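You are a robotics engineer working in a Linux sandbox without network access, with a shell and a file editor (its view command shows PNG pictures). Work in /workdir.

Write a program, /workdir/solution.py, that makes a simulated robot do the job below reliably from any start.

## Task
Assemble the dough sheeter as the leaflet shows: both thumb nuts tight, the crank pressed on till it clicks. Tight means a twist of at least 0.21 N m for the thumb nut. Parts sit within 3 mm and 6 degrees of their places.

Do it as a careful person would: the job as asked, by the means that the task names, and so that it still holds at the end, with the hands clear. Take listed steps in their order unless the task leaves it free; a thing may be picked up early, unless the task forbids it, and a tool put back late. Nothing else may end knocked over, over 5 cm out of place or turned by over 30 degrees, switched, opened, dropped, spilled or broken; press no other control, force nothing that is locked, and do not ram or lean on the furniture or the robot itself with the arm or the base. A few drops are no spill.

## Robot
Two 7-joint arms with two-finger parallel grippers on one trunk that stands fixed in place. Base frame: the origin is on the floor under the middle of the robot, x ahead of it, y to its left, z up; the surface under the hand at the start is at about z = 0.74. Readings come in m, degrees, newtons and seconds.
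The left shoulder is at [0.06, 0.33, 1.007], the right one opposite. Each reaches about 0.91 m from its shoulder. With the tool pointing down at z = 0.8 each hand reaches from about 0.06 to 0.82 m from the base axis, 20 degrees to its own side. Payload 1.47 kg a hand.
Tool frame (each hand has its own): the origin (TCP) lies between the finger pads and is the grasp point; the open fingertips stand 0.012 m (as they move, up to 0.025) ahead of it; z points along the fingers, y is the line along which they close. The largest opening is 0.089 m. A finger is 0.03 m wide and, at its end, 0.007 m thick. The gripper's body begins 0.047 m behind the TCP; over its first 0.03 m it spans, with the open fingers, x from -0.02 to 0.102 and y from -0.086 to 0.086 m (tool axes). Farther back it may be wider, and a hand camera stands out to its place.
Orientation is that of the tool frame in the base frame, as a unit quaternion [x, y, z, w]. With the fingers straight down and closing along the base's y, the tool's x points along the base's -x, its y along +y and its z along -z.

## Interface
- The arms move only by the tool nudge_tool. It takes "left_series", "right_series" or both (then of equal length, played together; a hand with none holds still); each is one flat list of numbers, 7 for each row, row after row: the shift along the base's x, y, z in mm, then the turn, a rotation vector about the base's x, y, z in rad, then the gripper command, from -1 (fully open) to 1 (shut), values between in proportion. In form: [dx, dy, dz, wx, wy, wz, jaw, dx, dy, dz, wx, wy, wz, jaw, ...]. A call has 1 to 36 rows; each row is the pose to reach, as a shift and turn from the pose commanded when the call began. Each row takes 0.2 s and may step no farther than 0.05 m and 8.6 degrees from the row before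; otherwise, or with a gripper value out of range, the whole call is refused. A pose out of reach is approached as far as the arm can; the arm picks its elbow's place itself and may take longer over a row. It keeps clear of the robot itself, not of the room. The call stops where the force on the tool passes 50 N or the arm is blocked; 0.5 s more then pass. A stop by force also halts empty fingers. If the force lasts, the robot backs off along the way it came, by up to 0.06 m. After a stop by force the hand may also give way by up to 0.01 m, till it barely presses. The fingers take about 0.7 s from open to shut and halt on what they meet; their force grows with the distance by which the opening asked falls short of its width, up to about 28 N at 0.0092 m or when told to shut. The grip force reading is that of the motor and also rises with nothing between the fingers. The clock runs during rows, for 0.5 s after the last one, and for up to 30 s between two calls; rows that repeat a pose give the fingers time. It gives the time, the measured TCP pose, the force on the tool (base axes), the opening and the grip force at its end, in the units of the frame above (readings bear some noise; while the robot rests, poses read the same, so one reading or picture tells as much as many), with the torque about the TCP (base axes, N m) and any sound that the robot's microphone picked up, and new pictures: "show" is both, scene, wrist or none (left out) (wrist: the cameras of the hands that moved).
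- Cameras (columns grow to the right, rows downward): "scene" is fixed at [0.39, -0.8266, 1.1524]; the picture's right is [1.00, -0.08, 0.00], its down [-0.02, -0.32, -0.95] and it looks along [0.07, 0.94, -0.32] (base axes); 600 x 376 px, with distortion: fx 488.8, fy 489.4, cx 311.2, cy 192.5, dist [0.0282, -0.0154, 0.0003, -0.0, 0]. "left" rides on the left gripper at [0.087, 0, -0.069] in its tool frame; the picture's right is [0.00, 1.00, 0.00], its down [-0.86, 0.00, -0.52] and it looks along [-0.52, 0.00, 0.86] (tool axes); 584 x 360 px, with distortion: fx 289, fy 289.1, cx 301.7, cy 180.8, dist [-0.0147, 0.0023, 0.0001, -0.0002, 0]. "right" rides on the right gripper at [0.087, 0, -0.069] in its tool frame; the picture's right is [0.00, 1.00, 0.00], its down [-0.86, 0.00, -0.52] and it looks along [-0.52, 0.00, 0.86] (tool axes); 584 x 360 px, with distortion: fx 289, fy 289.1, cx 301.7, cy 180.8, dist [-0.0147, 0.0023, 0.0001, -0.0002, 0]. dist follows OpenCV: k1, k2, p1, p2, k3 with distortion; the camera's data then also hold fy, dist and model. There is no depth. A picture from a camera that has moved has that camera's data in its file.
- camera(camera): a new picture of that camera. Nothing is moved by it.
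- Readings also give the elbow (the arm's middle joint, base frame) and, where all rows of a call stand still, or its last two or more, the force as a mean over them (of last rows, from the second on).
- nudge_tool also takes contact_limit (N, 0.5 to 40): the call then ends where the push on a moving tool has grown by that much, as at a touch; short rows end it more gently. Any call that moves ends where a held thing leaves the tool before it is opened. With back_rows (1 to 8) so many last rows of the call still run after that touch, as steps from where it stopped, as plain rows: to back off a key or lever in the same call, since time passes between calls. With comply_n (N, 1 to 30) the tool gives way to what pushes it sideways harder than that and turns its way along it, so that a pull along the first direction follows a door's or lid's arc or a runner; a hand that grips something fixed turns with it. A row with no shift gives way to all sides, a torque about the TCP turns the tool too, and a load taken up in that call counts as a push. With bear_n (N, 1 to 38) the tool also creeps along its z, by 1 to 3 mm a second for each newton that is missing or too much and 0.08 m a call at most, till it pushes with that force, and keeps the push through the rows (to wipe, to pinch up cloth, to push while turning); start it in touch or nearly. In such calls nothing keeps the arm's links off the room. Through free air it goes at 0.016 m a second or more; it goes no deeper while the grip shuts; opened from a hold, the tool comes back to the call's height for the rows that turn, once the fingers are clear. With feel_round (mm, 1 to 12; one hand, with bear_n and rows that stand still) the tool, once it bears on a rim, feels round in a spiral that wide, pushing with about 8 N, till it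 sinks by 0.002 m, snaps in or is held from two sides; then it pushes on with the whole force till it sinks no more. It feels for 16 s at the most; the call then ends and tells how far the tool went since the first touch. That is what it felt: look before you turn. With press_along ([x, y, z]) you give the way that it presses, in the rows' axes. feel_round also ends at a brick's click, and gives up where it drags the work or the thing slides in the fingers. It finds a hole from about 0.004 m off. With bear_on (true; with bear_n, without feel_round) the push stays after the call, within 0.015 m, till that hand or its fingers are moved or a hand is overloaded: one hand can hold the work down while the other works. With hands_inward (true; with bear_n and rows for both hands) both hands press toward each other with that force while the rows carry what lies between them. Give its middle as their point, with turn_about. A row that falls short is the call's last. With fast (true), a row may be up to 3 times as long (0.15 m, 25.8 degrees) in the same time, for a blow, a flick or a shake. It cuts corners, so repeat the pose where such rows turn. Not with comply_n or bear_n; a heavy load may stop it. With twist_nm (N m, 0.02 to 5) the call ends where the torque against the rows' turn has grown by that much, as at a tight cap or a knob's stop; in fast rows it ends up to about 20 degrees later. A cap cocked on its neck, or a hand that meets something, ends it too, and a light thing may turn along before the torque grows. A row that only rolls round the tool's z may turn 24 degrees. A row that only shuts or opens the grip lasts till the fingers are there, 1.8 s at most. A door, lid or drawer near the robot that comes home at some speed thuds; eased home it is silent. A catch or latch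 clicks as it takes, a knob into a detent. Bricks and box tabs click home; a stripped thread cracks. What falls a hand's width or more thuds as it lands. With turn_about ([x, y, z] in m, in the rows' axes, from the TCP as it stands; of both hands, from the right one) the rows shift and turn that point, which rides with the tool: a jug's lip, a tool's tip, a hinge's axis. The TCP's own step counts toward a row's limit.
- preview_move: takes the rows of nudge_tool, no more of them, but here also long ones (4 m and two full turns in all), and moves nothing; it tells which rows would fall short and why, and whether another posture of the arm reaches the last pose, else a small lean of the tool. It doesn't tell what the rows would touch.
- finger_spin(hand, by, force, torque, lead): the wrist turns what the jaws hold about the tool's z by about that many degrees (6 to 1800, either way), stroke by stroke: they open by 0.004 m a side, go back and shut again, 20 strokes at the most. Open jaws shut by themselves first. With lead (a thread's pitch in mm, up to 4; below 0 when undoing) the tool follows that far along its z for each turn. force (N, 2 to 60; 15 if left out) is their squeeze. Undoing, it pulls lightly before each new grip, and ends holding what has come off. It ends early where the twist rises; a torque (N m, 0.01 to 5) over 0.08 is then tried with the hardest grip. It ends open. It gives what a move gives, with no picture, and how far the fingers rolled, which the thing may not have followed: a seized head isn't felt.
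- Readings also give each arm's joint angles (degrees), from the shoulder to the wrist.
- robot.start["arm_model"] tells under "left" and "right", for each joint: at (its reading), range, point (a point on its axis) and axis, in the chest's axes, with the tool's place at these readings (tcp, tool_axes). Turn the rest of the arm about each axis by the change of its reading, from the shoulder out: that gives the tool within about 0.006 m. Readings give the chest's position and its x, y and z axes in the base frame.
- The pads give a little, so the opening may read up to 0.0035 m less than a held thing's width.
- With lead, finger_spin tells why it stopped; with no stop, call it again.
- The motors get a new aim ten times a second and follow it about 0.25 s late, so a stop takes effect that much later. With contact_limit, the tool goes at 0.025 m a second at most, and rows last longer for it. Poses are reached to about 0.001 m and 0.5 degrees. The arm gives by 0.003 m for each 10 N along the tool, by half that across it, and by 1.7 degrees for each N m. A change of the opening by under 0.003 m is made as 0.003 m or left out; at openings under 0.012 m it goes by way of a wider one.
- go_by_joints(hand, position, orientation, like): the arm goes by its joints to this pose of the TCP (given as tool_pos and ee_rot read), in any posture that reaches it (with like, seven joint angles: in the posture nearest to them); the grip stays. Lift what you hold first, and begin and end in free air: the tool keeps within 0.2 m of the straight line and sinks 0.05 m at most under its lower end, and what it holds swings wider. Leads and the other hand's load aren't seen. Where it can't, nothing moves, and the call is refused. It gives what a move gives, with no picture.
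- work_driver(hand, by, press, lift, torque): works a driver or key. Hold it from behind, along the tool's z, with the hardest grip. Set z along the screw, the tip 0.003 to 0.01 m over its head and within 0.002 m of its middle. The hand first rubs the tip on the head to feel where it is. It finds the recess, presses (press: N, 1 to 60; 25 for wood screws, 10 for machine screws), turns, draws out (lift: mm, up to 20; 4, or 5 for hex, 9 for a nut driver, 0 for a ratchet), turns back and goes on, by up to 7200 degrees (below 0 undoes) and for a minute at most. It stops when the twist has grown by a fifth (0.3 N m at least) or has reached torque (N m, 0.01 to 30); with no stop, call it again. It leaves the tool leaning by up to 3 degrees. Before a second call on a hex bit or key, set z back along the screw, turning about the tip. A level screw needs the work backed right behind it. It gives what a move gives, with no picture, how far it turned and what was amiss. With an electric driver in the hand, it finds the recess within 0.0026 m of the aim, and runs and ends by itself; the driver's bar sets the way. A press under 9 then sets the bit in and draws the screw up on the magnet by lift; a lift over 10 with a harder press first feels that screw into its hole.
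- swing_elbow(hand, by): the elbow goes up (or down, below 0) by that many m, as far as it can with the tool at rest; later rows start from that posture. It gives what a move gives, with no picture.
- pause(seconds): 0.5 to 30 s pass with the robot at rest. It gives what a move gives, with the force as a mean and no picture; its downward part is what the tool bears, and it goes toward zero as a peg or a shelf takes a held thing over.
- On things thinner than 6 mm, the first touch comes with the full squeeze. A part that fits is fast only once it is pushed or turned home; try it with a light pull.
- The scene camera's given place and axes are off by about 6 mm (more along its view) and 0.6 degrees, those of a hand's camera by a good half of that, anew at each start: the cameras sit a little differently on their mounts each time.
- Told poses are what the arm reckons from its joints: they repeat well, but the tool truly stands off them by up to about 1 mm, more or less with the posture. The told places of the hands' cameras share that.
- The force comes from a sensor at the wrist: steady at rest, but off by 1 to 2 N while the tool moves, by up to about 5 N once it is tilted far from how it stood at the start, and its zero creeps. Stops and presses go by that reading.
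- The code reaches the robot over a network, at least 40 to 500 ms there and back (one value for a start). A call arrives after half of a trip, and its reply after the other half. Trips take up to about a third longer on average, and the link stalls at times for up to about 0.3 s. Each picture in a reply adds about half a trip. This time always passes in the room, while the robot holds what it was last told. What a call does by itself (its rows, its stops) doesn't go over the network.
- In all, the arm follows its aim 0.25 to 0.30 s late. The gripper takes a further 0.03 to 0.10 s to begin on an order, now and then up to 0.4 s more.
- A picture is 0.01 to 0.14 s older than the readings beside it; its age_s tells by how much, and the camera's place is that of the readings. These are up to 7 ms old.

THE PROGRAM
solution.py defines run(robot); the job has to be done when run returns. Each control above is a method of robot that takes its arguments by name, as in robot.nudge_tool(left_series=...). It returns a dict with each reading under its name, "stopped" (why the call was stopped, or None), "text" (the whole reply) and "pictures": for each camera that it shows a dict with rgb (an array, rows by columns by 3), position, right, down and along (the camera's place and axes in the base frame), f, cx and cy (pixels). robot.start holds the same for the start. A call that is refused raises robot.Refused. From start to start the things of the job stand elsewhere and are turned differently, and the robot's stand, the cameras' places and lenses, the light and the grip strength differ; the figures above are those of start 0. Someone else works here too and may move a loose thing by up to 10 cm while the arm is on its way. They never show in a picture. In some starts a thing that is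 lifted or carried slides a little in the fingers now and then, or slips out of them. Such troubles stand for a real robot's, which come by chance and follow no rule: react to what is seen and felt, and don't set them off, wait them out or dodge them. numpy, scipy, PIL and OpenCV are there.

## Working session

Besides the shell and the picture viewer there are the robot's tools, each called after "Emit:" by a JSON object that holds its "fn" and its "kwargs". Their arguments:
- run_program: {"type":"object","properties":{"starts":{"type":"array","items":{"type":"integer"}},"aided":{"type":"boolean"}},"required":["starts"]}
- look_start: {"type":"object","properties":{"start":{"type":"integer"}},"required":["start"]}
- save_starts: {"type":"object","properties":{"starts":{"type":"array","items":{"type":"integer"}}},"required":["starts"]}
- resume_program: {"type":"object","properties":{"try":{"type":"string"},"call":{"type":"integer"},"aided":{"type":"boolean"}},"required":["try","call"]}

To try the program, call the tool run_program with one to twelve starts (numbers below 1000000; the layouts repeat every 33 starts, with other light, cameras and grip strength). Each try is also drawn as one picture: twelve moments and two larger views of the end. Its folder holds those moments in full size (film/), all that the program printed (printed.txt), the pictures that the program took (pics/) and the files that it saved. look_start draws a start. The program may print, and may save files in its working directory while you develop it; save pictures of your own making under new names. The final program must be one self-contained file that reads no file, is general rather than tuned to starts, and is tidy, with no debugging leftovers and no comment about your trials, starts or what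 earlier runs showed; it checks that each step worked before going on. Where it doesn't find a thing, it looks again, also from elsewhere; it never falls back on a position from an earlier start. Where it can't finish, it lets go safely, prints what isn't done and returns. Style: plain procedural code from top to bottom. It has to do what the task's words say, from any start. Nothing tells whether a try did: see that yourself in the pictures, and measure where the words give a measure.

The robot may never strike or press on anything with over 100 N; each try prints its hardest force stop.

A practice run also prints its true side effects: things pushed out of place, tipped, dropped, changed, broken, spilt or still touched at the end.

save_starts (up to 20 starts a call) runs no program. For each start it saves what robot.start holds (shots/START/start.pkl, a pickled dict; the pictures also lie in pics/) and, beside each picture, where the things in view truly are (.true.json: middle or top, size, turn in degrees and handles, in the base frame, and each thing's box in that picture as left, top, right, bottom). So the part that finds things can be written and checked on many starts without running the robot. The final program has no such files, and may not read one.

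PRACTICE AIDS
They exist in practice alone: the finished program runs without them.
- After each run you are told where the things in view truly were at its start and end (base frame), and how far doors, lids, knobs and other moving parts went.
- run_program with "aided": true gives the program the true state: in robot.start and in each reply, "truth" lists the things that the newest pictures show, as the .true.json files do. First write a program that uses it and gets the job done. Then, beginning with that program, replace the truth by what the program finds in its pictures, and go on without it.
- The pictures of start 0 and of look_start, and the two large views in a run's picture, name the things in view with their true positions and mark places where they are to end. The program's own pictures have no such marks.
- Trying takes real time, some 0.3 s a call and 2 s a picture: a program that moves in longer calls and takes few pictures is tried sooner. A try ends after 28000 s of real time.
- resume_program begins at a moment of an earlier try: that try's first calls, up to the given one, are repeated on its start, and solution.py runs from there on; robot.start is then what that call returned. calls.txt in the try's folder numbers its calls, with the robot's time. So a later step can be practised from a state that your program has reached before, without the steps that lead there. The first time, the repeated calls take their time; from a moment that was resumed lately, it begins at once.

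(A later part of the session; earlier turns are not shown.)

```bash
cd /workdir; cat dev/tools.py dev/v1.py dev/bundle.py dev/x1.py; cat runs/013_start36/log.txt | head -40; ls runs/013_start36
```

```text
import pickle,sys
from geo import *
def load(path):
    sh=pickle.load(open(path,'rb'))
    vs=[]
    for s in sh:
        v=make_view(s['pic']); v['tag']=s['tag']; v['cam']=s['cam']; v['told']=v['eye'].copy(); v['truth']=s.get('truth')
        if s.get('pose') is not None: v['tool']=pose(1000*s['pose'][0],s['pose'][1])
        vs.append(v)
    return vs
def overlay(v,bodies,scale=2,crop=None,gain=1.3,flip=True,others=(),col=(0,255,255)):
    im=v['image'][:,:,::-1]
    im=(255*(np.clip(im/255.*gain,0,1))**0.8).astype(np.uint8)
    if crop is None: crop=(0,0,im.shape[1],im.shape[0])
    M=np.array([[scale,0,-crop[0]*scale],[0,scale,-crop[1]*scale]],float)
    im=cv2.warpAffine(im,M,(int((crop[2]-crop[0])*scale),int((crop[3]-crop[1])*scale)),flags=cv2.INTER_CUBIC)
    for k,(sh,T) in enumerate(bodies):
        idx=seen_edges(v,sh,T,[b for j,b in enumerate(bodies) if j!=k]+list(others))
        px=(project(v,apply(T,sh['edges'][idx,0]))[0]-crop[:2])*scale
        for p in px: cv2.circle(im,(int(p[0]*16),int(p[1]*16)),12,col,-1,cv2.LINE_AA,4)
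    return np.ascontiguousarray(im[::-1,::-1]) if flip else im
def around(v,p,half):
    c=project(v,np.array(p,float))[0]
    return (c[0]-half,c[1]-half,c[0]+half,c[1]+half)
def sheet(ims,cols,out='/workdir/tmp/l.png',labels=None):
    h=max(i.shape[0] for i in ims); w=max(i.shape[1] for i in ims)
    ims=[cv2.copyMakeBorder(i,0,h-i.shape[0],0,w-i.shape[1],0) for i in ims]
    if labels:
        for i,l in zip(ims,labels): cv2.putText(i,str(l),(3,14),0,.45,(0,0,255),1,cv2.LINE_AA)
    while len(ims)%cols: ims.append(np.zeros_like(ims[0]))
    cv2.imwrite(out,np.vstack([np.hstack(ims[i:i+cols]) for i in range(0,len(ims),cols)]))
import pickle,sys
from parts import *
from tools import *
vs=pickle.load(open(sys.argv[1]+'/views.pkl','rb'))
if len(sys.argv)==2:
    print([(i,v['tag']) for i,v in enumerate(vs)]); sys.exit()
ims=[];labs=[]
half=int(sys.argv[3]) if len(sys.argv)>3 else 0
for i in eval(sys.argv[2]):
    v=vs[i]; v['image']=v['image'].astype(np.float32)
    b=[(SHAPES[n],T) for n,T in v['bodies']]
    if half: ims.append(overlay(v,b,scale=200/half,crop=around(v,b[0][1][:3,3],half)))
    else: ims.append(overlay(v,b,scale=1.3))
    labs.append(f"{i} {v['tag']}")
sheet(ims,4 if half else 2,labels=labs)
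from tools import *
def dark_mask(v):
    # fingers: dark region attached to the lower rim
    g=v['image'].max(axis=2)<60
    n,lab=cv2.connectedComponents(g.astype(np.uint8))
    ids=np.unique(lab[-2,:]); m=np.isin(lab,ids[ids>0])
    m[:225]=False
    return cv2.dilate(m.astype(np.uint8),np.ones((9,9)))>0
def bundle(vs,items,mounts,iters=12,reach0=8,view_sig=(0.8,0.15),fixmount=False,verbose=True,reach1=1.5):
    """items: dicts with fn, par (dict), free (list), T, sig (6), views (list)"""
    use=sorted({i for it in items for i in it['views']})
    for i in use: vs[i].setdefault('corr',np.zeros(6)); vs[i].setdefault('covered',dark_mask(vs[i]))
    for it in items: it.setdefault('T0',it['T'].copy()); it.setdefault('par0',dict(it['par']))
    def seteye(v):
        v['eye']=twisted(v['told']@twisted(np.eye(4),mounts[v['cam']]),v['corr'])
    off={};n=0
    for c in mounts: off[c]=n;n+=6
    for i in use: off[i]=n;n+=6
    for k,it in enumerate(items): it['o']=n;n+=6+len(it['free'])
    for step in range(iters):
        reach=max(reach1,reach0*0.75**step)
        H=np.zeros((n,n));b=np.zeros(n)
        for i in use: seteye(vs[i])
        for it in items:
            it['shape']=sh=it['fn'](**it['par']); it['d']=[]
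            for f in it['free']:
                s2=it['fn'](**{**it['par'],f:it['par'][f]+0.02})
                key=lambda s: np.c_[s['edges'][:,0],5*abs(s['edges'][:,1]),s['edges'][:,2]+s['edges'][:,3]]
                j=cKDTree(key(s2)).query(key(sh))[1]
                d=s2['edges'][j,0]-sh['edges'][:,0]; w=sh['edges'][:,1]
                d=(d-w*(d*w).sum(1)[:,None])/0.02; d[np.linalg.norm(d,axis=1)>3]=0
                it['d'].append(d)
        allr=[]
        for it in items:
            it['res']=[]
            for i in it['views']:
                v=vs[i];sh=it['shape'];T=it['T']
                idx=seen_edges(v,sh,T,[(o['shape'],o['T']) for o in items if o is not it])
                if len(idx)<5: continue
                P,g,r,w=edge_offsets(v,sh,T,idx,reach)
                it['res']+=list(r[w>.5]); w=w/(1+(r/(reach/3))**2)**2*0.5
                J=np.zeros((len(P),n))
                o=it['o'];J[:,o:o+3]=g;J[:,o+3:o+6]=np.cross(P-T[:3,3],g)
                for k,d in enumerate(it['d']): J[:,o+6+k]=((d[idx]@T[:3,:3].T)*g).sum(1)
                Jc=-np.c_[g,np.cross(P-v['eye'][:3,3],g)]
                J[:,off[i]:off[i]+6]=Jc
                R=v['told'][:3,:3];J[:,off[v['cam']]:off[v['cam']]+6]=np.c_[Jc[:,:3]@R,Jc[:,3:]@R]
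                H+=J.T@(J*w[:,None]);b+=J.T@(w*r)
        def prior(o,cur,sig):
            sig=np.array(sig,float);k=np.arange(o,o+len(sig));H[k,k]+=1/sig**2;b[k]-=cur/sig**2
        for c in mounts: prior(off[c],mounts[c]*(0 if fixmount else 1),[1e-4]*6 if fixmount else [4]*3+[.008]*3)
        for i in use: prior(off[i],vs[i]['corr'],[view_sig[0]]*3+[np.radians(view_sig[1])]*3)
        for it in items:
            prior(it['o'],twist_between(it['T0'],it['T']),it['sig'])
            prior(it['o']+6,np.array([it['par'][f]-it['par0'][f] for f in it['free']]),[3]*len(it['free']))
        x=np.linalg.solve(H,b)
        for c in mounts: mounts[c]=mounts[c]+x[off[c]:off[c]+6]
        for i in use: vs[i]['corr']=vs[i]['corr']+x[off[i]:off[i]+6]
        for it in items:
            it['T']=twisted(it['T'],x[it['o']:it['o']+6])
            for k,f in enumerate(it['free']): it['par'][f]+=x[it['o']+6+k]
    for v in vs:
        v.setdefault('corr',np.zeros(6)); seteye(v)
    if verbose:
        for c in mounts: print(c,mounts[c][:3].round(2),np.degrees(mounts[c][3:]).round(2))
        for it in items:
            it['shape']=it['fn'](**it['par'])
            t=twist_between(it['T0'],it['T'])
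            print(it['fn'].__name__,t[:3].round(2),np.degrees(t[3:]).round(2),'mad',np.median(np.abs(it['res'])).round(2),{k:round(float(x),2) for k,x in it['par'].items()})
import pickle, time
LOG=[]; VIEWS=[]
def log(*a):
    with open('log.txt','a') as f: print(*[np.round(x,2) if isinstance(x,(np.ndarray,float)) else x for x in a],file=f)
def state(tag,h,r=None):
    a=arms[h]; log(tag,h,'pos',a['tool'][:3,3],'off',twist_between(a['aim'],a['tool'])[:3],'F',a['force'],'Tq',a['torque'],'w',a['opening'],r and [l.split(';')[0].replace('the force on the tool changed by as much as was asked','TOUCH') for l in r['text'].split('\n')[1:] if not l.startswith(('left','right','chest'))])
def snap(h,tag,bodies=()):
    v=look(h); v['tag']=tag; v['bodies']=list(bodies); VIEWS.append(v); return v
def dump():
    for v in VIEWS: v['image']=np.clip(v['image'],0,255).astype(np.float16)
    pickle.dump(VIEWS,open('views.pkl','wb'))
def truth(name): return [t for t in world['robot'].start['truth'] if t['name']==name]
def tw(A,B): t=twist_between(A,B); return np.r_[t[:3],np.degrees(t[3:])]
def park(h): travel(h,pose((300,380 if h=='left' else -380,1030),rot(Z,180)@DOWN),1000)
def grip_pose(at,turn,tilt,w):
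    # at: where the middle of the fingertips' edge lies in the part
    R=rot(Z,turn)@rot(Y,tilt)@DOWN
    return pose(np.array(at,float)-R[:,2]*fingertip(w),R)
def pick(h,name,T,G,w,extra=14,fitit=True,flip=False):
    if flip:
        c=[T@G,T@G@pose(turn=rot(Z,180))]; e=postures(h,c)[1]
        if e[1]>e[0]: G=G@pose(turn=rot(Z,180))
    tool=T@G
    arms[h]['asked']=min(OPEN,w+extra+30)
    travel(h,tool@pose((0,0,-50)),970,rest=1)
    v=snap(h,'pre '+name)
    T2,q=fit(SHAPES[name],T,[v],(6,4,3,2,1.5,1.5),spread(1.5,(.5,.5,3)))
    v['bodies']=[(name,T2)]; log('pre',name,tw(T,T2),q)
    if fitit: T=T2
    tool=T@G
    arms[h]['asked']=min(OPEN,w+extra)
    move(h,tool@pose((0,0,-25))); r=move(h,tool,contact_limit=6); state('down',h,r)
    arms[h]['held']=inverse(arms[h]['tool'])@T
    r=set_jaws(h,0); state('shut',h,r)
    r=move(h,shifted(arms[h]['aim'],(0,0,40)),step=10,rest=2); state('lift',h,r)
def inhand(h,name,v):
    T=arms[h]['tool']@arms[h]['held']
    T2,q=fit(SHAPES[name],T,[v],(5,4,3,2,1.5,1.5),spread(1.5,3))
    v['bodies'].append((name,T2)); log('inhand',name,tw(arms[h]['held'],inverse(arms[h]['tool'])@T2),q)
    return inverse(arms[h]['tool'])@T2
def hover(h,name,goal,above,way=Z,use=True,height=985):
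    a=arms[h]
    r=travel(h,shifted(a['frame']@goal,way*above)@inverse(a['held']),height,rest=2); state('hover',h,r)
    v=snap(h,'hover '+name)
    held=inhand(h,name,v)
    if use: a['held']=held
    F,q=fit(SHAPES['frame'],a['frame'],[v],(4,3,2,1.5),spread(1,.2),[(SHAPES[name],a['tool']@a['held'])]+[(SHAPES[n],a['frame']@g) for n,g in DONE])
    v['bodies'].append(('frame',F)); log('frame',tw(a['frame'],F),q)
    return F@goal@inverse(a['held'])
def put(h,name,goal,above,w,short=0,use=True,limit=4):
    to=hover(h,name,goal,above,use=use)
    move(h,shifted(to,Z*(above-2)))
    r=move(h,shifted(to,Z*(short if short else -3)),step=5,contact_limit=limit); state('in',h,r); log('  left',tw(to,arms[h]['tool']))
    r=set_jaws(h,w+7); state('open',h,r)
    r=move(h,shifted(arms[h]['aim'],(0,0,above+10)),step=15,rest=1); state('out',h,r)
    DONE.append((name,goal))
    snap(h,'after '+name,[(n,arms[h]['frame']@g) for n,g in DONE])
DONE=[]
def calib(h,F):
    vs=[]; c=F[:3,3]+(0,0,50)
    turns=(-20,-100,-200) if h=='right' else (20,100,200)
    for turn,pitch,d in zip(turns,(10,40,45),(270,260,260)):
        arms[h]['asked']=OPEN
        r=travel(h,looking_at(c,turn,pitch,d),970,rest=1); vs.append(snap(h,'cal'))
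    arms[h]['frame']=calibrate(h,vs,F); log(h,'mount',tw(np.eye(4),arms[h]['mount']),'frame',tw(F,arms[h]['frame']))
    for v in vs: v['bodies']=[('frame',arms[h]['frame'])]
def tpose(t,dz=0,dyaw=90): return pose(1000*np.array(t['centre'])+(0,0,dz),rot(Z,t['yaw']+dyaw))
def run(robot):
    set_up_arms(robot)
    try: job(robot)
    finally: dump()
    4 right True [  1.6 -55.3  16.  153.4   2.7  35.6  14.7]
    5 straighten left [  59.7  -32.9  -31.9  116.5  -16.7   92.3 -148.5]
    9 left True [  7.2 -54.2  11.5 153.   -5.6  36.4  21.2]
   14 right [ -2.7  13.   38.2 111.5 -23.4  40.   34. ] [ 43.9  11.7 306.7]
   18 right [  3.7  10.   23.4 111.2   1.   52.4 145.8] [ -82.7 -144.9  249.7]
   21 right [-2.  52.3 33.  53.8 -3.6 88.8 67.4] [ 151.7 -151.5  198.5]
   21 right mount [-0.96 -2.01  4.31 -0.09  0.1   0.24] frame [ 0.55 -0.11  0.55  0.02  0.05  0.09]
   23 right [ -8.4  19.4  26.2  94.6 -25.6  62.1  71.6] [ 122.46 -260.2   314.61]
   26 right [-17.6  19.   14.3  93.2 -22.1  64.5  79.7] [  84.75 -483.25  314.41]
   28 right [-22.2 -14.8  15.8 132.3 -13.3  56.5  75. ] [ -85.45 -462.85  313.71]
   31 right [ -7.5 -12.6  29.  129.  -10.5  56.   71.8] [ -47.35 -230.3   313.91]
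   40 straighten right [-37.4  -0.8  55.4 137.7   1.9  41.7 -28.5]
   51 left [ 25.2  13.9  10.1 108.   -6.8  37.4   9.3] [ 40.2 -21.9 305.5]
   54 left [ 31.6  16.   -4.7 101.8   9.2  56.7 127.6] [-41.8 161.5 249.2]
   60 left [  17.    20.5   29.2   98.1  -20.2   60.6 -111.3] [-160.7  -42.7  247.9]
   61 left mount [ 0.1   1.53  7.64  0.17  0.15 -0.04] frame [-0.04  1.15 -0.36  0.08  0.1  -0.18]
   64 left [  -4.3   28.7   20.5   78.4    5.9   78.9 -107. ] [ 20.23 129.96 310.92]
   66 left [ -18.3   22.4   11.5   86.8   12.1   73.8 -101.1] [ 61.47 318.86 310.62]
   69 left [ -20.5  -11.2   10.2  127.    19.2   68.3 -108.3] [-108.93  298.57  310.92]
   72 left [  -5.1   -4.1   23.6  119.3   18.5   68.8 -109. ] [-149.97   99.28  310.83]
  116 done
calls.txt
film
film.png
log.txt
pics
printed.txt
solution.py
views.pkl
```

Emit:
{"fn": "run_program", "kwargs": {"starts": [33,39,40,42,43,46,49,54,57,61,63,64], "aided": true}}

```text
start 33: the program ran to its end; ended at 156 s after 94 calls; force stops 0; side effects: none; picture: runs/014_start33/film.png
truly, at the start (base frame, m): bottom bearing middle [0.298, 0.392, 0.761], turned -162.0 degrees; bottom bearing middle [0.295, 0.235, 0.761], turned 139.0 degrees; middle bearing middle [0.28, 0.297, 0.772], turned -145.0 degrees; middle bearing middle [0.229, 0.395, 0.76], turned 164.0 degrees; top bearing middle [0.376, 0.273, 0.765], turned -20.0 degrees; top bearing middle [0.447, 0.526, 0.751], turned 122.0 degrees; white roller middle [0.444, 0.36, 0.779], turned 0.0 degrees; steel roller middle [0.514, 0.349, 0.779], turned 0.0 degrees; feed plate middle [0.425, -0.26, 0.772], turned -90.0 degrees; feed plate middle [0.32, -0.26, 0.772], turned -90.0 degrees; top bridge middle [0.518, -0.22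, 0.77], turned -90.0 degrees; flour duster middle [0.267, 0.01, 0.78], turned -123.0 degrees; thumb nut middle [0.452, -0.083, 0.76], turned -100.0 degrees; thumb nut middle [0.233, 0.106, 0.751], turned 110.0 degrees; crank handle middle [0.303, -0.105, 0.763], turned 0.0 degrees; sheeter frame middle [0.425, 0.08, 0.825], turned -90.0 degrees
truly, at the end (base frame, m): bottom bearing middle [0.298, 0.392, 0.761], turned -162.0 degrees; bottom bearing middle [0.295, 0.235, 0.761], turned 139.0 degrees; middle bearing middle [0.28, 0.297, 0.772], turned -145.0 degrees; middle bearing middle [0.229, 0.395, 0.76], turned 164.0 degrees; top bearing middle [0.376, 0.273, 0.765], turned -20.0 degrees; white roller middle [0.444, 0.36, 0.779], turned 0.0 degrees; steel roller middle [0.514, 0.349, 0.779], turned 0.0 degrees; feed plate middle [0.425, -0.26, 0.772], turned -90.0 degrees; feed plate middle [0.32, -0.26, 0.772], turned -90.0 degrees; top bridge middle [0.518, -0.22, 0.77], turned -90.0 degrees; flour duster middle [0.267, 0.01, 0.78], turned -123.0 degrees; thumb nut middle [0.452, -0.083, 0.76], turned -100.0 degrees; thumb nut middle [0.233, 0.106, 0.751], turned 110.0 degrees; crank handle middle [0.303, -0.105, 0.763], turned 0.0 degrees; sheeter frame middle [0.425, 0.08, 0.825], turned -90.0 degrees; sheeter board middle [0.4, 0.08, 0.76], turned -90.0 degrees

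start 39: the program ran to its end; ended at 171 s after 108 calls; force stops 0; side effects: none; picture: runs/014_start39/film.png
truly, at the start (base frame, m): bottom bearing middle [0.584, 0.322, 0.751], turned 4.0 degrees; bottom bearing middle [0.562, 0.035, 0.758], turned 59.0 degrees; middle bearing middle [0.314, 0.293, 0.772], turned 162.0 degrees; middle bearing middle [0.372, 0.445, 0.772], turned -82.0 degrees; top bearing middle [0.353, 0.363, 0.765], turned -32.0 degrees; top bearing middle [0.374, 0.179, 0.765], turned -54.0 degrees; white roller middle [0.444, 0.31, 0.779], turned 0.0 degrees; steel roller middle [0.514, 0.299, 0.779], turned 0.0 degrees; feed plate middle [0.425, -0.31, 0.772], turned -90.0 degrees; feed plate middle [0.3, -0.265, 0.771], turned 24.0 degrees; top bridge middle [0.518, -0.27, 0.77], turned -90.0 degrees; flour duster middle [0.28, -0.071, 0.78], turned 85.0 degrees; thumb nut middle [0.234, 0.302, 0.751], turned -16.0 degrees; thumb nut middle [0.227, 0.149, 0.754], turned -89.0 degrees; crank handle middle [0.303, -0.155, 0.763], turned 0.0 degrees; sheeter frame middle [0.425, 0.03, 0.825], turned -90.0 degrees
truly, at the end (base frame, m): bottom bearing middle [0.584, 0.322, 0.751], turned 4.0 degrees; bottom bearing middle [0.562, 0.035, 0.758], turned 59.0 degrees; middle bearing middle [0.314, 0.293, 0.772], turned 162.0 degrees; middle bearing middle [0.372, 0.445, 0.772], turned -82.0 degrees; top bearing middle [0.353, 0.363, 0.765], turned -32.0 degrees; top bearing middle [0.374, 0.179, 0.765], turned -54.0 degrees; white roller middle [0.444, 0.31, 0.779], turned 0.0 degrees; steel roller middle [0.514, 0.299, 0.779], turned 0.0 degrees; feed plate middle [0.425, -0.31, 0.772], turned -90.0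 degrees; feed plate middle [0.3, -0.265, 0.771], turned 24.0 degrees; top bridge middle [0.518, -0.27, 0.77], turned -90.0 degrees; flour duster middle [0.28, -0.071, 0.78], turned 85.0 degrees; thumb nut middle [0.234, 0.302, 0.751], turned -16.0 degrees; thumb nut middle [0.227, 0.149, 0.754], turned -89.0 degrees; crank handle middle [0.303, -0.155, 0.763], turned 0.0 degrees; sheeter frame middle [0.425, 0.03, 0.825], turned -90.0 degrees

start 40: the program ran to its end; ended at 171 s after 104 calls; force stops 0; side effects: none; picture: runs/014_start40/film.png
truly, at the start (base frame, m): bottom bearing middle [0.549, 0.139, 0.761], turned 79.0 degrees; bottom bearing middle [0.231, 0.278, 0.756], turned 121.0 degrees; middle bearing middle [0.346, 0.43, 0.772], turned 2.0 degrees; middle bearing middle [0.381, 0.324, 0.772], turned -43.0 degrees; top bearing middle [0.287, 0.272, 0.765], turned 138.0 degrees; top bearing middle [0.258, 0.529, 0.765], turned -90.0 degrees; white roller middle [0.444, 0.41, 0.779], turned 0.0 degrees; steel roller middle [0.514, 0.399, 0.779], turned 0.0 degrees; feed plate middle [0.418, -0.307, 0.765], turned -90.0 degrees; feed plate middle [0.283, -0.305, 0.758], turned 6.0 degrees; top bridge middle [0.518, -0.17, 0.77], turned -90.0 degrees; flour duster middle [0.604, 0.055, 0.758], turned -93.0 degrees; thumb nut middle [0.306, 0.488, 0.76], turned 71.0 degrees; thumb nut middle [0.249, 0.125, 0.76], turned -135.0 degrees; crank handle middle [0.303, -0.055, 0.763], turned 0.0 degrees; sheeter frame middle [0.425, 0.13, 0.825], turned -90.0 degrees
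truly, at the end (base frame, m): bottom bearing middle [0.549, 0.139, 0.761], turned 79.0 degrees; bottom bearing middle [0.231, 0.278, 0.756], turned 121.0 degrees; middle bearing middle [0.298, 0.345, 0.772], turned 12.0 degrees; middle bearing middle [0.381, 0.324, 0.772], turned -43.0 degrees; top bearing middle [0.287, 0.272, 0.765], turned 138.0 degrees; top bearing middle [0.258, 0.529, 0.765], turned -90.0 degrees; white roller middle [0.444, 0.41, 0.779], turned 0.0 degrees; steel roller middle [0.514, 0.399, 0.779], turned 0.0 degrees; feed plate middle [0.418, -0.307, 0.765], turned -90.0 degrees; feed plate middle [0.283, -0.305, 0.758], turned 6.0 degrees; top bridge middle [0.518, -0.17, 0.77], turned -90.0 degrees; flour duster middle [0.604, 0.055, 0.758], turned -93.0 degrees; thumb nut middle [0.306, 0.488, 0.76], turned 71.0 degrees; thumb nut middle [0.249, 0.125, 0.76], turned -135.0 degrees; crank handle middle [0.303, -0.055, 0.763], turned 0.0 degrees; sheeter frame middle [0.425, 0.13, 0.825], turned -90.0 degrees

start 42: the program ran to its end; ended at 151 s after 96 calls; force stops 1, the hardest at 50 N; side effects: none; picture: runs/014_start42/film.png
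truly, at the start (base frame, m): bottom bearing middle [0.28, -0.043, 0.756], turned -104.0 degrees; bottom bearing middle [0.301, 0.24, 0.761], turned 124.0 degrees; middle bearing middle [0.629, 0.061, 0.757], turned -41.0 degrees; middle bearing middle [0.487, 0.077, 0.772], turned -82.0 degrees; top bearing middle [0.337, 0.091, 0.765], turned -86.0 degrees; top bearing middle [0.416, 0.099, 0.765], turned -113.0 degrees; white roller middle [0.494, 0.21, 0.779], turned 0.0 degrees; steel roller middle [0.564, 0.199, 0.779], turned 0.0 degrees; feed plate middle [0.475, -0.41, 0.772], turned -90.0 degrees; feed plate middle [0.347, -0.465, 0.77], turned 172.0 degrees; top bridge middle [0.568, -0.37, 0.77], turned -90.0 degrees; flour duster middle [0.5, -0.239, 0.78], turned 63.0 degrees; thumb nut middle [0.305, 0.001, 0.76], turned 57.0 degrees; thumb nut middle [0.285, -0.368, 0.753], turned 117.0 degrees; crank handle middle [0.353, -0.255, 0.763], turned 0.0 degrees; sheeter frame middle [0.475, -0.07, 0.825], turned -90.0 degrees
truly, at the end (base frame, m): bottom bearing middle [0.28, -0.043, 0.756], turned -104.0 degrees; bottom bearing middle [0.301, 0.24, 0.761], turned 124.0 degrees; middle bearing middle [0.629, 0.061, 0.757], turned -41.0 degrees; middle bearing middle [0.487, 0.077, 0.772], turned -82.0 degrees; top bearing middle [0.337, 0.091, 0.765], turned -86.0 degrees; top bearing middle [0.416, 0.099, 0.765], turned -113.0 degrees; white roller middle [0.494, 0.21, 0.779], turned 0.0 degrees; steel roller middle [0.564, 0.199, 0.779], turned 0.0 degrees; feed plate middle [0.475, -0.41, 0.772], turned -90.0 degrees; feed plate middle [0.347, -0.465, 0.77], turned 172.0 degrees; top bridge middle [0.568, -0.37, 0.77], turned -90.0 degrees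; flour duster middle [0.5, -0.239, 0.78], turned 63.0 degrees; thumb nut middle [0.305, 0.001, 0.76], turned 57.0 degrees; thumb nut middle [0.285, -0.368, 0.753], turned 117.0 degrees; crank handle middle [0.353, -0.255, 0.763], turned 0.0 degrees; sheeter frame middle [0.475, -0.07, 0.825], turned -90.0 degrees

start 43: the program ran to its end; ended at 169 s after 95 calls; force stops 0; side effects: none; picture: runs/014_start43/film.png
truly, at the start (base frame, m): bottom bearing middle [0.297, 0.374, 0.761], turned 30.0 degrees; bottom bearing middle [0.363, 0.268, 0.761], turned -23.0 degrees; middle bearing middle [0.296, 0.315, 0.772], turned -32.0 degrees; middle bearing middle [0.302, 0.446, 0.772], turned -67.0 degrees; top bearing middle [0.437, 0.184, 0.765], turned -45.0 degrees; top bearing middle [0.445, 0.471, 0.751], turned 92.0 degrees; white roller middle [0.494, 0.31, 0.779], turned 0.0 degrees; steel roller middle [0.564, 0.299, 0.779], turned 0.0 degrees; feed plate middle [0.475, -0.31, 0.772], turned -90.0 degrees; feed plate middle [0.342, -0.351, 0.771], turned -4.0 degrees; top bridge middle [0.568, -0.27, 0.77], turned -90.0 degrees; flour duster middle [0.499, -0.167, 0.78], turned 33.0 degrees; thumb nut middle [0.31, 0.063, 0.76], turned -166.0 degrees; thumb nut middle [0.251, 0.119, 0.748], turned 113.0 degrees; crank handle middle [0.353, -0.155, 0.763], turned 0.0 degrees; sheeter frame middle [0.475, 0.03, 0.825], turned -90.0 degrees
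truly, at the end (base frame, m): bottom bearing middle [0.297, 0.374, 0.761], turned 30.0 degrees; bottom bearing middle [0.363, 0.268, 0.761], turned -23.0 degrees; middle bearing middle [0.296, 0.315, 0.772], turned -32.0 degrees; middle bearing middle [0.302, 0.446, 0.772], turned -67.0 degrees; top bearing middle [0.437, 0.184, 0.765], turned -45.0 degrees; top bearing middle [0.445, 0.471, 0.751], turned 92.0 degrees; white roller middle [0.494, 0.31, 0.779], turned 0.0 degrees; steel roller middle [0.564, 0.299, 0.779], turned 0.0 degrees; feed plate middle [0.475, -0.31, 0.772], turned -90.0 degrees; feed plate middle [0.342, -0.351, 0.771], turned -4.0 degrees; top bridge middle [0.568, -0.27, 0.77], turned -90.0 degrees; flour duster middle [0.499, -0.167, 0.78], turned 33.0 degrees; thumb nut middle [0.31, 0.063, 0.76], turned -166.0 degrees; thumb nut middle [0.251, 0.119, 0.748], turned 113.0 degrees; crank handle middle [0.353, -0.155, 0.763], turned 0.0 degrees; chocolate doughnut middle [0.565, 0.444, 0.488], turned 145.0 degrees

start 46: the program ran to its end; ended at 168 s after 105 calls; force stops 0; side effects: none; picture: runs/014_start46/film.png
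truly, at the start (base frame, m): bottom bearing middle [0.62, -0.001, 0.754], turned -174.0 degrees; bottom bearing middle [0.297, 0.41, 0.757], turned 163.0 degrees; middle bearing middle [0.267, 0.137, 0.751], turned -47.0 degrees; middle bearing middle [0.409, 0.177, 0.772], turned -178.0 degrees; top bearing middle [0.347, 0.311, 0.765], turned 60.0 degrees; top bearing middle [0.398, 0.129, 0.765], turned -105.0 degrees; white roller middle [0.494, 0.26, 0.779], turned 0.0 degrees; steel roller middle [0.564, 0.249, 0.779], turned 0.0 degrees; feed plate middle [0.475, -0.36, 0.772], turned -90.0 degrees; feed plate middle [0.313, -0.417, 0.77], turned -94.0 degrees; top bridge middle [0.568, -0.32, 0.77], turned -90.0 degrees; flour duster middle [0.311, -0.035, 0.78], turned 14.0 degrees; thumb nut middle [0.307, 0.223, 0.76], turned 169.0 degrees; thumb nut middle [0.615, -0.14, 0.753], turned 173.0 degrees; crank handle middle [0.353, -0.205, 0.763], turned 0.0 degrees; sheeter frame middle [0.475, -0.02, 0.825], turned -90.0 degrees
truly, at the end (base frame, m): bottom bearing middle [0.62, -0.001, 0.754], turned -174.0 degrees; bottom bearing middle [0.297, 0.41, 0.757], turned 163.0 degrees; middle bearing middle [0.267, 0.137, 0.751], turned -47.0 degrees; middle bearing middle [0.409, 0.177, 0.772], turned -178.0 degrees; top bearing middle [0.347, 0.311, 0.765], turned 60.0 degrees; top bearing middle [0.398, 0.129, 0.765], turned -105.0 degrees; white roller middle [0.494, 0.26, 0.779], turned 0.0 degrees; steel roller middle [0.564, 0.249, 0.779], turned 0.0 degrees; feed plate middle [0.475, -0.36, 0.772], turned -90.0 degrees; feed plate middle [0.313, -0.417, 0.77], turned -94.0 degrees; top bridge middle [0.568, -0.32, 0.77], turned -90.0 degrees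; flour duster middle [0.311, -0.035, 0.78], turned 14.0 degrees; thumb nut middle [0.307, 0.223, 0.76], turned 169.0 degrees; thumb nut middle [0.615, -0.14, 0.753], turned 173.0 degrees; crank handle middle [0.353, -0.205, 0.763], turned 0.0 degrees; sheeter frame middle [0.475, -0.02, 0.825], turned -90.0 degrees

start 49: the program ran to its end; ended at 181 s after 105 calls; force stops 0; side effects: none; picture: runs/014_start49/film.png
truly, at the start (base frame, m): bottom bearing middle [0.276, 0.265, 0.751], turned -1.0 degrees; bottom bearing middle [0.356, 0.4, 0.761], turned 43.0 degrees; middle bearing middle [0.348, 0.131, 0.772], turned 99.0 degrees; middle bearing middle [0.645, 0.182, 0.751], turned 167.0 degrees; top bearing middle [0.341, 0.178, 0.765], turned -78.0 degrees; top bearing middle [0.43, 0.317, 0.765], turned -12.0 degrees; white roller middle [0.494, 0.36, 0.779], turned 0.0 degrees; steel roller middle [0.564, 0.349, 0.779], turned 0.0 degrees; feed plate middle [0.475, -0.26, 0.772], turned -90.0 degrees; feed plate middle [0.341, -0.325, 0.771], turned 88.0 degrees; top bridge middle [0.568, -0.22, 0.77], turned -90.0 degrees; flour duster middle [0.641, -0.067, 0.758], turned 94.0 degrees; thumb nut middle [0.283, 0.032, 0.751], turned 97.0 degrees; thumb nut middle [0.506, -0.062, 0.76], turned 48.0 degrees; crank handle middle [0.353, -0.105, 0.763], turned 0.0 degrees; sheeter frame middle [0.475, 0.08, 0.825], turned -90.0 degrees
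truly, at the end (base frame, m): bottom bearing middle [0.276, 0.265, 0.751], turned -1.0 degrees; bottom bearing middle [0.356, 0.4, 0.761], turned 43.0 degrees; middle bearing middle [0.348, 0.131, 0.772], turned 99.0 degrees; middle bearing middle [0.645, 0.182, 0.751], turned 167.0 degrees; top bearing middle [0.341, 0.178, 0.765], turned -78.0 degrees; top bearing middle [0.43, 0.317, 0.765], turned -12.0 degrees; white roller middle [0.494, 0.36, 0.779], turned 0.0 degrees; steel roller middle [0.564, 0.349, 0.779], turned 0.0 degrees; feed plate middle [0.475, -0.26, 0.772], turned -90.0 degrees; feed plate middle [0.341, -0.325, 0.771], turned 88.0 degrees; top bridge middle [0.568, -0.22, 0.77], turned -90.0 degrees; flour duster middle [0.641, -0.067, 0.758], turned 94.0 degrees; thumb nut middle [0.283, 0.032, 0.751], turned 97.0 degrees; thumb nut middle [0.506, -0.062, 0.76], turned 48.0 degrees; crank handle middle [0.353, -0.105, 0.763], turned 0.0 degrees; sheeter frame middle [0.475, 0.08, 0.825], turned -90.0 degrees

start 54: the program ran to its end; ended at 166 s after 91 calls; force stops 0; side effects: none; picture: runs/014_start54/film.png
truly, at the start (base frame, m): bottom bearing middle [0.307, 0.442, 0.761], turned 170.0 degrees; bottom bearing middle [0.424, 0.185, 0.761], turned -31.0 degrees; middle bearing middle [0.337, 0.271, 0.772], turned -35.0 degrees; middle bearing middle [0.396, 0.385, 0.772], turned -12.0 degrees; top bearing middle [0.343, 0.204, 0.765], turned 142.0 degrees; top bearing middle [0.28, 0.279, 0.753], turned 2.0 degrees; white roller middle [0.494, 0.31, 0.779], turned 0.0 degrees; steel roller middle [0.564, 0.299, 0.779], turned 0.0 degrees; feed plate middle [0.475, -0.31, 0.772], turned -90.0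 degrees; feed plate middle [0.335, -0.376, 0.771], turned -99.0 degrees; top bridge middle [0.568, -0.27, 0.77], turned -90.0 degrees; flour duster middle [0.336, -0.279, 0.78], turned -91.0 degrees; thumb nut middle [0.284, 0.158, 0.751], turned -134.0 degrees; thumb nut middle [0.648, 0.062, 0.748], turned 53.0 degrees; crank handle middle [0.353, -0.155, 0.763], turned 0.0 degrees; sheeter frame middle [0.475, 0.03, 0.825], turned -90.0 degrees
truly, at the end (base frame, m): bottom bearing middle [0.307, 0.442, 0.761], turned 170.0 degrees; bottom bearing middle [0.424, 0.185, 0.761], turned -31.0 degrees; middle bearing middle [0.337, 0.271, 0.772], turned -35.0 degrees; middle bearing middle [0.396, 0.385, 0.772], turned -12.0 degrees; top bearing middle [0.343, 0.204, 0.765], turned 142.0 degrees; top bearing middle [0.28, 0.279, 0.753], turned 2.0 degrees; white roller middle [0.494, 0.31, 0.779], turned 0.0 degrees; steel roller middle [0.564, 0.299, 0.779], turned 0.0 degrees; feed plate middle [0.475, -0.31, 0.772], turned -90.0 degrees; feed plate middle [0.335, -0.376, 0.771], turned -99.0 degrees; top bridge middle [0.568, -0.27, 0.77], turned -90.0 degrees; flour duster middle [0.336, -0.279, 0.78], turned -91.0 degrees; thumb nut middle [0.284, 0.158, 0.751], turned -134.0 degrees; thumb nut middle [0.648, 0.062, 0.748], turned 53.0 degrees; crank handle middle [0.353, -0.155, 0.763], turned 0.0 degrees; sheeter frame middle [0.475, 0.03, 0.825], turned -90.0 degrees

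start 57: the program ran to its end; ended at 207 s after 109 calls; force stops 0; side effects: none; picture: runs/014_start57/film.png
truly, at the start (base frame, m): bottom bearing middle [0.347, 0.416, 0.761], turned 88.0 degrees; bottom bearing middle [0.232, 0.151, 0.756], turned -42.0 degrees; middle bearing middle [0.32, 0.333, 0.772], turned -72.0 degrees; middle bearing middle [0.35, 0.282, 0.772], turned -94.0 degrees; top bearing middle [0.22, 0.429, 0.751], turned -48.0 degrees; white roller middle [0.444, 0.41, 0.779], turned 0.0 degrees; steel roller middle [0.514, 0.399, 0.779], turned 0.0 degrees; feed plate middle [0.425, -0.21, 0.772], turned -90.0 degrees; feed plate middle [0.282, -0.149, 0.77], turned 3.0 degrees; top bridge middle [0.518, -0.17, 0.77], turned -90.0 degrees; flour duster middle [0.256, 0.049, 0.78], turned 64.0 degrees; thumb nut middle [0.269, 0.203, 0.76], turned 119.0 degrees; thumb nut middle [0.234, 0.262, 0.751], turned 125.0 degrees; crank handle middle [0.303, -0.055, 0.763], turned 0.0 degrees; sheeter frame middle [0.425, 0.13, 0.825], turned -90.0 degrees; sheeter board middle [0.4, 0.13, 0.76], turned -90.0 degrees
truly, at the end (base frame, m): bottom bearing middle [0.347, 0.416, 0.761], turned 88.0 degrees; bottom bearing middle [0.232, 0.151, 0.756], turned -42.0 degrees; middle bearing middle [0.32, 0.333, 0.772], turned -72.0 degrees; middle bearing middle [0.35, 0.282, 0.772], turned -94.0 degrees; top bearing middle [0.22, 0.429, 0.751], turned -48.0 degrees; white roller middle [0.444, 0.41, 0.779], turned 0.0 degrees; steel roller middle [0.514, 0.399, 0.779], turned 0.0 degrees; feed plate middle [0.425, -0.21, 0.772], turned -90.0 degrees; feed plate middle [0.282, -0.149, 0.77], turned 3.0 degrees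; top bridge middle [0.518, -0.17, 0.77], turned -90.0 degrees; flour duster middle [0.256, 0.049, 0.78], turned 64.0 degrees; thumb nut middle [0.269, 0.203, 0.76], turned 119.0 degrees; thumb nut middle [0.234, 0.262, 0.751], turned 125.0 degrees; crank handle middle [0.303, -0.055, 0.763], turned 0.0 degrees; sheeter frame middle [0.425, 0.13, 0.825], turned -90.0 degrees; sheeter board middle [0.4, 0.13, 0.76], turned -90.0 degrees

start 61: the program ran to its end; ended at 137 s after 96 calls; force stops 0; side effects: none; picture: runs/014_start61/film.png
truly, at the start (base frame, m): bottom bearing middle [0.411, 0.208, 0.761], turned -171.0 degrees; bottom bearing middle [0.448, 0.126, 0.761], turned 131.0 degrees; middle bearing middle [0.591, 0.04, 0.772], turned -4.0 degrees; middle bearing middle [0.307, 0.255, 0.772], turned -114.0 degrees; top bearing middle [0.425, 0.299, 0.765], turned 95.0 degrees; top bearing middle [0.317, 0.391, 0.765], turned -1.0 degrees; white roller middle [0.494, 0.26, 0.779], turned 0.0 degrees; steel roller middle [0.564, 0.249, 0.779], turned 0.0 degrees; feed plate middle [0.475, -0.36, 0.772], turned -90.0 degrees; feed plate middle [0.343, -0.455, 0.758], turned 18.0 degrees; top bridge middle [0.568, -0.32, 0.77], turned -90.0 degrees; flour duster middle [0.664, -0.098, 0.758], turned 88.0 degrees; thumb nut middle [0.284, -0.117, 0.751], turned -167.0 degrees; thumb nut middle [0.278, 0.155, 0.754], turned -91.0 degrees; crank handle middle [0.353, -0.205, 0.763], turned 0.0 degrees; sheeter frame middle [0.475, -0.02, 0.825], turned -90.0 degrees
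truly, at the end (base frame, m): bottom bearing middle [0.411, 0.208, 0.761], turned -171.0 degrees; bottom bearing middle [0.448, 0.126, 0.761], turned 131.0 degrees; middle bearing middle [0.591, 0.04, 0.772], turned -4.0 degrees; middle bearing middle [0.307, 0.255, 0.772], turned -114.0 degrees; top bearing middle [0.425, 0.299, 0.765], turned 95.0 degrees; top bearing middle [0.317, 0.391, 0.765], turned -1.0 degrees; white roller middle [0.494, 0.26, 0.779], turned 0.0 degrees; steel roller middle [0.564, 0.249, 0.779], turned 0.0 degrees; feed plate middle [0.475, -0.36, 0.772], turned -90.0 degrees; feed plate middle [0.343, -0.455, 0.758], turned 18.0 degrees; top bridge middle [0.568, -0.32, 0.77], turned -90.0 degrees; flour duster middle [0.664, -0.098, 0.758], turned 88.0 degrees; thumb nut middle [0.284, -0.117, 0.751], turned -167.0 degrees; thumb nut middle [0.278, 0.155, 0.754], turned -91.0 degrees; crank handle middle [0.353, -0.205, 0.763], turned 0.0 degrees; sheeter frame middle [0.475, -0.02, 0.825], turned -90.0 degrees

start 63: the program ran to its end; ended at 169 s after 100 calls; force stops 0; side effects: none; picture: runs/014_start63/film.png
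truly, at the start (base frame, m): bottom bearing middle [0.507, 0.227, 0.761], turned -113.0 degrees; bottom bearing middle [0.45, 0.425, 0.751], turned -179.0 degrees; middle bearing middle [0.547, 0.389, 0.772], turned 71.0 degrees; middle bearing middle [0.397, 0.291, 0.772], turned 135.0 degrees; top bearing middle [0.379, 0.372, 0.759], turned -91.0 degrees; top bearing middle [0.472, 0.311, 0.765], turned 26.0 degrees; white roller middle [0.594, 0.26, 0.779], turned 0.0 degrees; steel roller middle [0.664, 0.249, 0.779], turned 0.0 degrees; feed plate middle [0.455, -0.423, 0.771], turned -78.0 degrees; feed plate middle [0.424, -0.302, 0.77], turned 174.0 degrees; top bridge middle [0.668, -0.32, 0.77], turned -90.0 degrees; flour duster middle [0.725, -0.102, 0.768], turned -150.0 degrees; thumb nut middle [0.432, 0.11, 0.76], turned 132.0 degrees; thumb nut middle [0.378, 0.171, 0.754], turned -90.0 degrees; crank handle middle [0.453, -0.205, 0.763], turned 0.0 degrees; sheeter frame middle [0.575, -0.02, 0.825], turned -90.0 degrees
truly, at the end (base frame, m): bottom bearing middle [0.507, 0.227, 0.761], turned -113.0 degrees; bottom bearing middle [0.45, 0.425, 0.751], turned -179.0 degrees; middle bearing middle [0.397, 0.291, 0.772], turned 135.0 degrees; top bearing middle [0.379, 0.372, 0.759], turned -91.0 degrees; white roller middle [0.594, 0.26, 0.779], turned 0.0 degrees; steel roller middle [0.664, 0.249, 0.779], turned 0.0 degrees; feed plate middle [0.455, -0.423, 0.771], turned -78.0 degrees; feed plate middle [0.424, -0.302, 0.77], turned 174.0 degrees; top bridge middle [0.668, -0.32, 0.77], turned -90.0 degrees; flour duster middle [0.725, -0.102, 0.768], turned -150.0 degrees; thumb nut middle [0.432, 0.11, 0.76], turned 132.0 degrees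; thumb nut middle [0.378, 0.171, 0.754], turned -90.0 degrees; crank handle middle [0.453, -0.205, 0.763], turned 0.0 degrees; sheeter frame middle [0.575, -0.02, 0.825], turned -90.0 degrees; sheeter board middle [0.55, -0.02, 0.76], turned -90.0 degrees

start 64: the program ran to its end; ended at 173 s after 102 calls; force stops 0; side effects: none; picture: runs/014_start64/film.png
truly, at the start (base frame, m): bottom bearing middle [0.36, 0.306, 0.761], turned -167.0 degrees; bottom bearing middle [0.57, 0.211, 0.755], turned -136.0 degrees; middle bearing middle [0.581, 0.057, 0.751], turned -136.0 degrees; middle bearing middle [0.462, 0.18, 0.772], turned -77.0 degrees; top bearing middle [0.295, 0.136, 0.765], turned 124.0 degrees; top bearing middle [0.208, 0.259, 0.751], turned -129.0 degrees; white roller middle [0.444, 0.31, 0.779], turned 0.0 degrees; steel roller middle [0.514, 0.299, 0.779], turned 0.0 degrees; feed plate middle [0.425, -0.31, 0.772], turned -90.0 degrees; feed plate middle [0.307, -0.407, 0.765], turned -105.0 degrees; top bridge middle [0.518, -0.27, 0.77], turned -90.0 degrees; flour duster middle [0.368, 0.208, 0.78], turned 58.0 degrees; thumb nut middle [0.497, -0.136, 0.76], turned 178.0 degrees; thumb nut middle [0.552, -0.032, 0.76], turned 25.0 degrees; crank handle middle [0.303, -0.155, 0.763], turned 0.0 degrees; sheeter frame middle [0.425, 0.03, 0.825], turned -90.0 degrees
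truly, at the end (base frame, m): bottom bearing middle [0.36, 0.306, 0.761], turned -167.0 degrees; bottom bearing middle [0.57, 0.211, 0.755], turned -136.0 degrees; middle bearing middle [0.581, 0.057, 0.751], turned -136.0 degrees; middle bearing middle [0.462, 0.18, 0.772], turned -77.0 degrees; top bearing middle [0.295, 0.136, 0.765], turned 124.0 degrees; top bearing middle [0.208, 0.259, 0.751], turned -129.0 degrees; white roller middle [0.444, 0.31, 0.779], turned 0.0 degrees; steel roller middle [0.514, 0.299, 0.779], turned 0.0 degrees; feed plate middle [0.425, -0.31, 0.772], turned -90.0 degrees; feed plate middle [0.307, -0.407, 0.765], turned -105.0 degrees; top bridge middle [0.518, -0.27, 0.77], turned -90.0 degrees; flour duster middle [0.368, 0.208, 0.78], turned 58.0 degrees; thumb nut middle [0.497, -0.136, 0.76], turned 178.0 degrees; thumb nut middle [0.552, -0.032, 0.76], turned 25.0 degrees; crank handle middle [0.303, -0.155, 0.763], turned 0.0 degrees; sheeter frame middle [0.425, 0.03, 0.825], turned -90.0 degrees
```

```bash
cd /workdir; cat runs/014_start42/log.txt; grep -n -i "force\|stop" runs/014_start42/calls.txt | cut -c1-300| head; for s in runs/014*; do echo $s $(grep -c straighten $s/log.txt) $(grep -c "no view" $s/log.txt); done
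```

```text
    0 straighten right [  78.9  -34.5  -43.4  115.2  -22.9   91.2 -139.5]
    6 right True [  9.3 -53.9   9.9 153.4  -9.2  35.8  23.9]
   13 left True [ -1.1 -55.8  18.2 153.    6.4  36.3  11.9]
   20 right [ 14.5 -10.8  19.7 136.1  -6.2  34.   24.3] [ 42.2  10.8 306. ]
   25 right [ 8.  31.   9.6 82.  12.1 84.  43.8] [ 184.6 -106.7  199.5]
   30 right [ 16.8 -11.8   8.5 135.    8.7  49.5 139.9] [ -84.3 -145.5  249.1]
   30 right mount [ 0.34  1.1   0.83 -0.51 -0.43 -0.14] frame [-0.31 -0.93  0.51 -0.01  0.03  0.18]
   34 right [  8.7   7.2   2.5 105.2 -12.7  78.7 134.9] [  17.54 -273.03  318.38]
   37 right [ -4.   11.3  -9.9 100.   -9.2  81.  138.8] [ -13.26 -442.47  317.98]
   41 right [ -5.2 -22.   -9.6 135.1 -14.8  79.1 141. ] [-183.36 -421.97  317.88]
   44 right [ 12.3 -22.9   8.  135.9  -7.4  79.5 141.3] [-152.16 -243.23  318.28]
   79 left [ 17.6   5.9  26.7 119.1  -3.9  34.4   1.1] [ 31.8 -33.2 305.2]
   85 left [ 21.4   9.1  15.4 111.3   5.5  54.9 123.1] [  0.9 165.3 249.1]
   88 left [14.1 44.8 21.8 62.9  5.6 86.1 60.5] [185.2 105.5 199.1]
   89 left mount [ 0.74  0.15 -3.05 -0.07  0.24 -0.02] frame [ 0.19 -1.27 -1.11  0.02 -0.01 -0.24]
   92 left [ 11.8   4.   14.4 113.4 -17.6  54.6  64.9] [134.42 240.87 321.29]
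   95 left [  0.4  -2.6   3.1 120.4 -17.1  56.2  72.1] [104.07 473.08 321.28]
   99 left [ -4.6 -27.8  12.5 139.9  -7.3  77.  128.1] [-151.67  453.73  320.48]
  102 left [ 10.6 -15.2  29.3 128.5  -7.9  71.7 116.7] [-86.82 251.32 321.79]
  140 done
runs/014_start33 3 0
runs/014_start39 1 0
runs/014_start40 4 0
runs/014_start42 1 0
runs/014_start43 5 0
runs/014_start46 4 0
runs/014_start49 3 0
runs/014_start54 2 0
runs/014_start57 5 0
runs/014_start61 2 0
runs/014_start63 2 0
runs/014_start64 1 0
```

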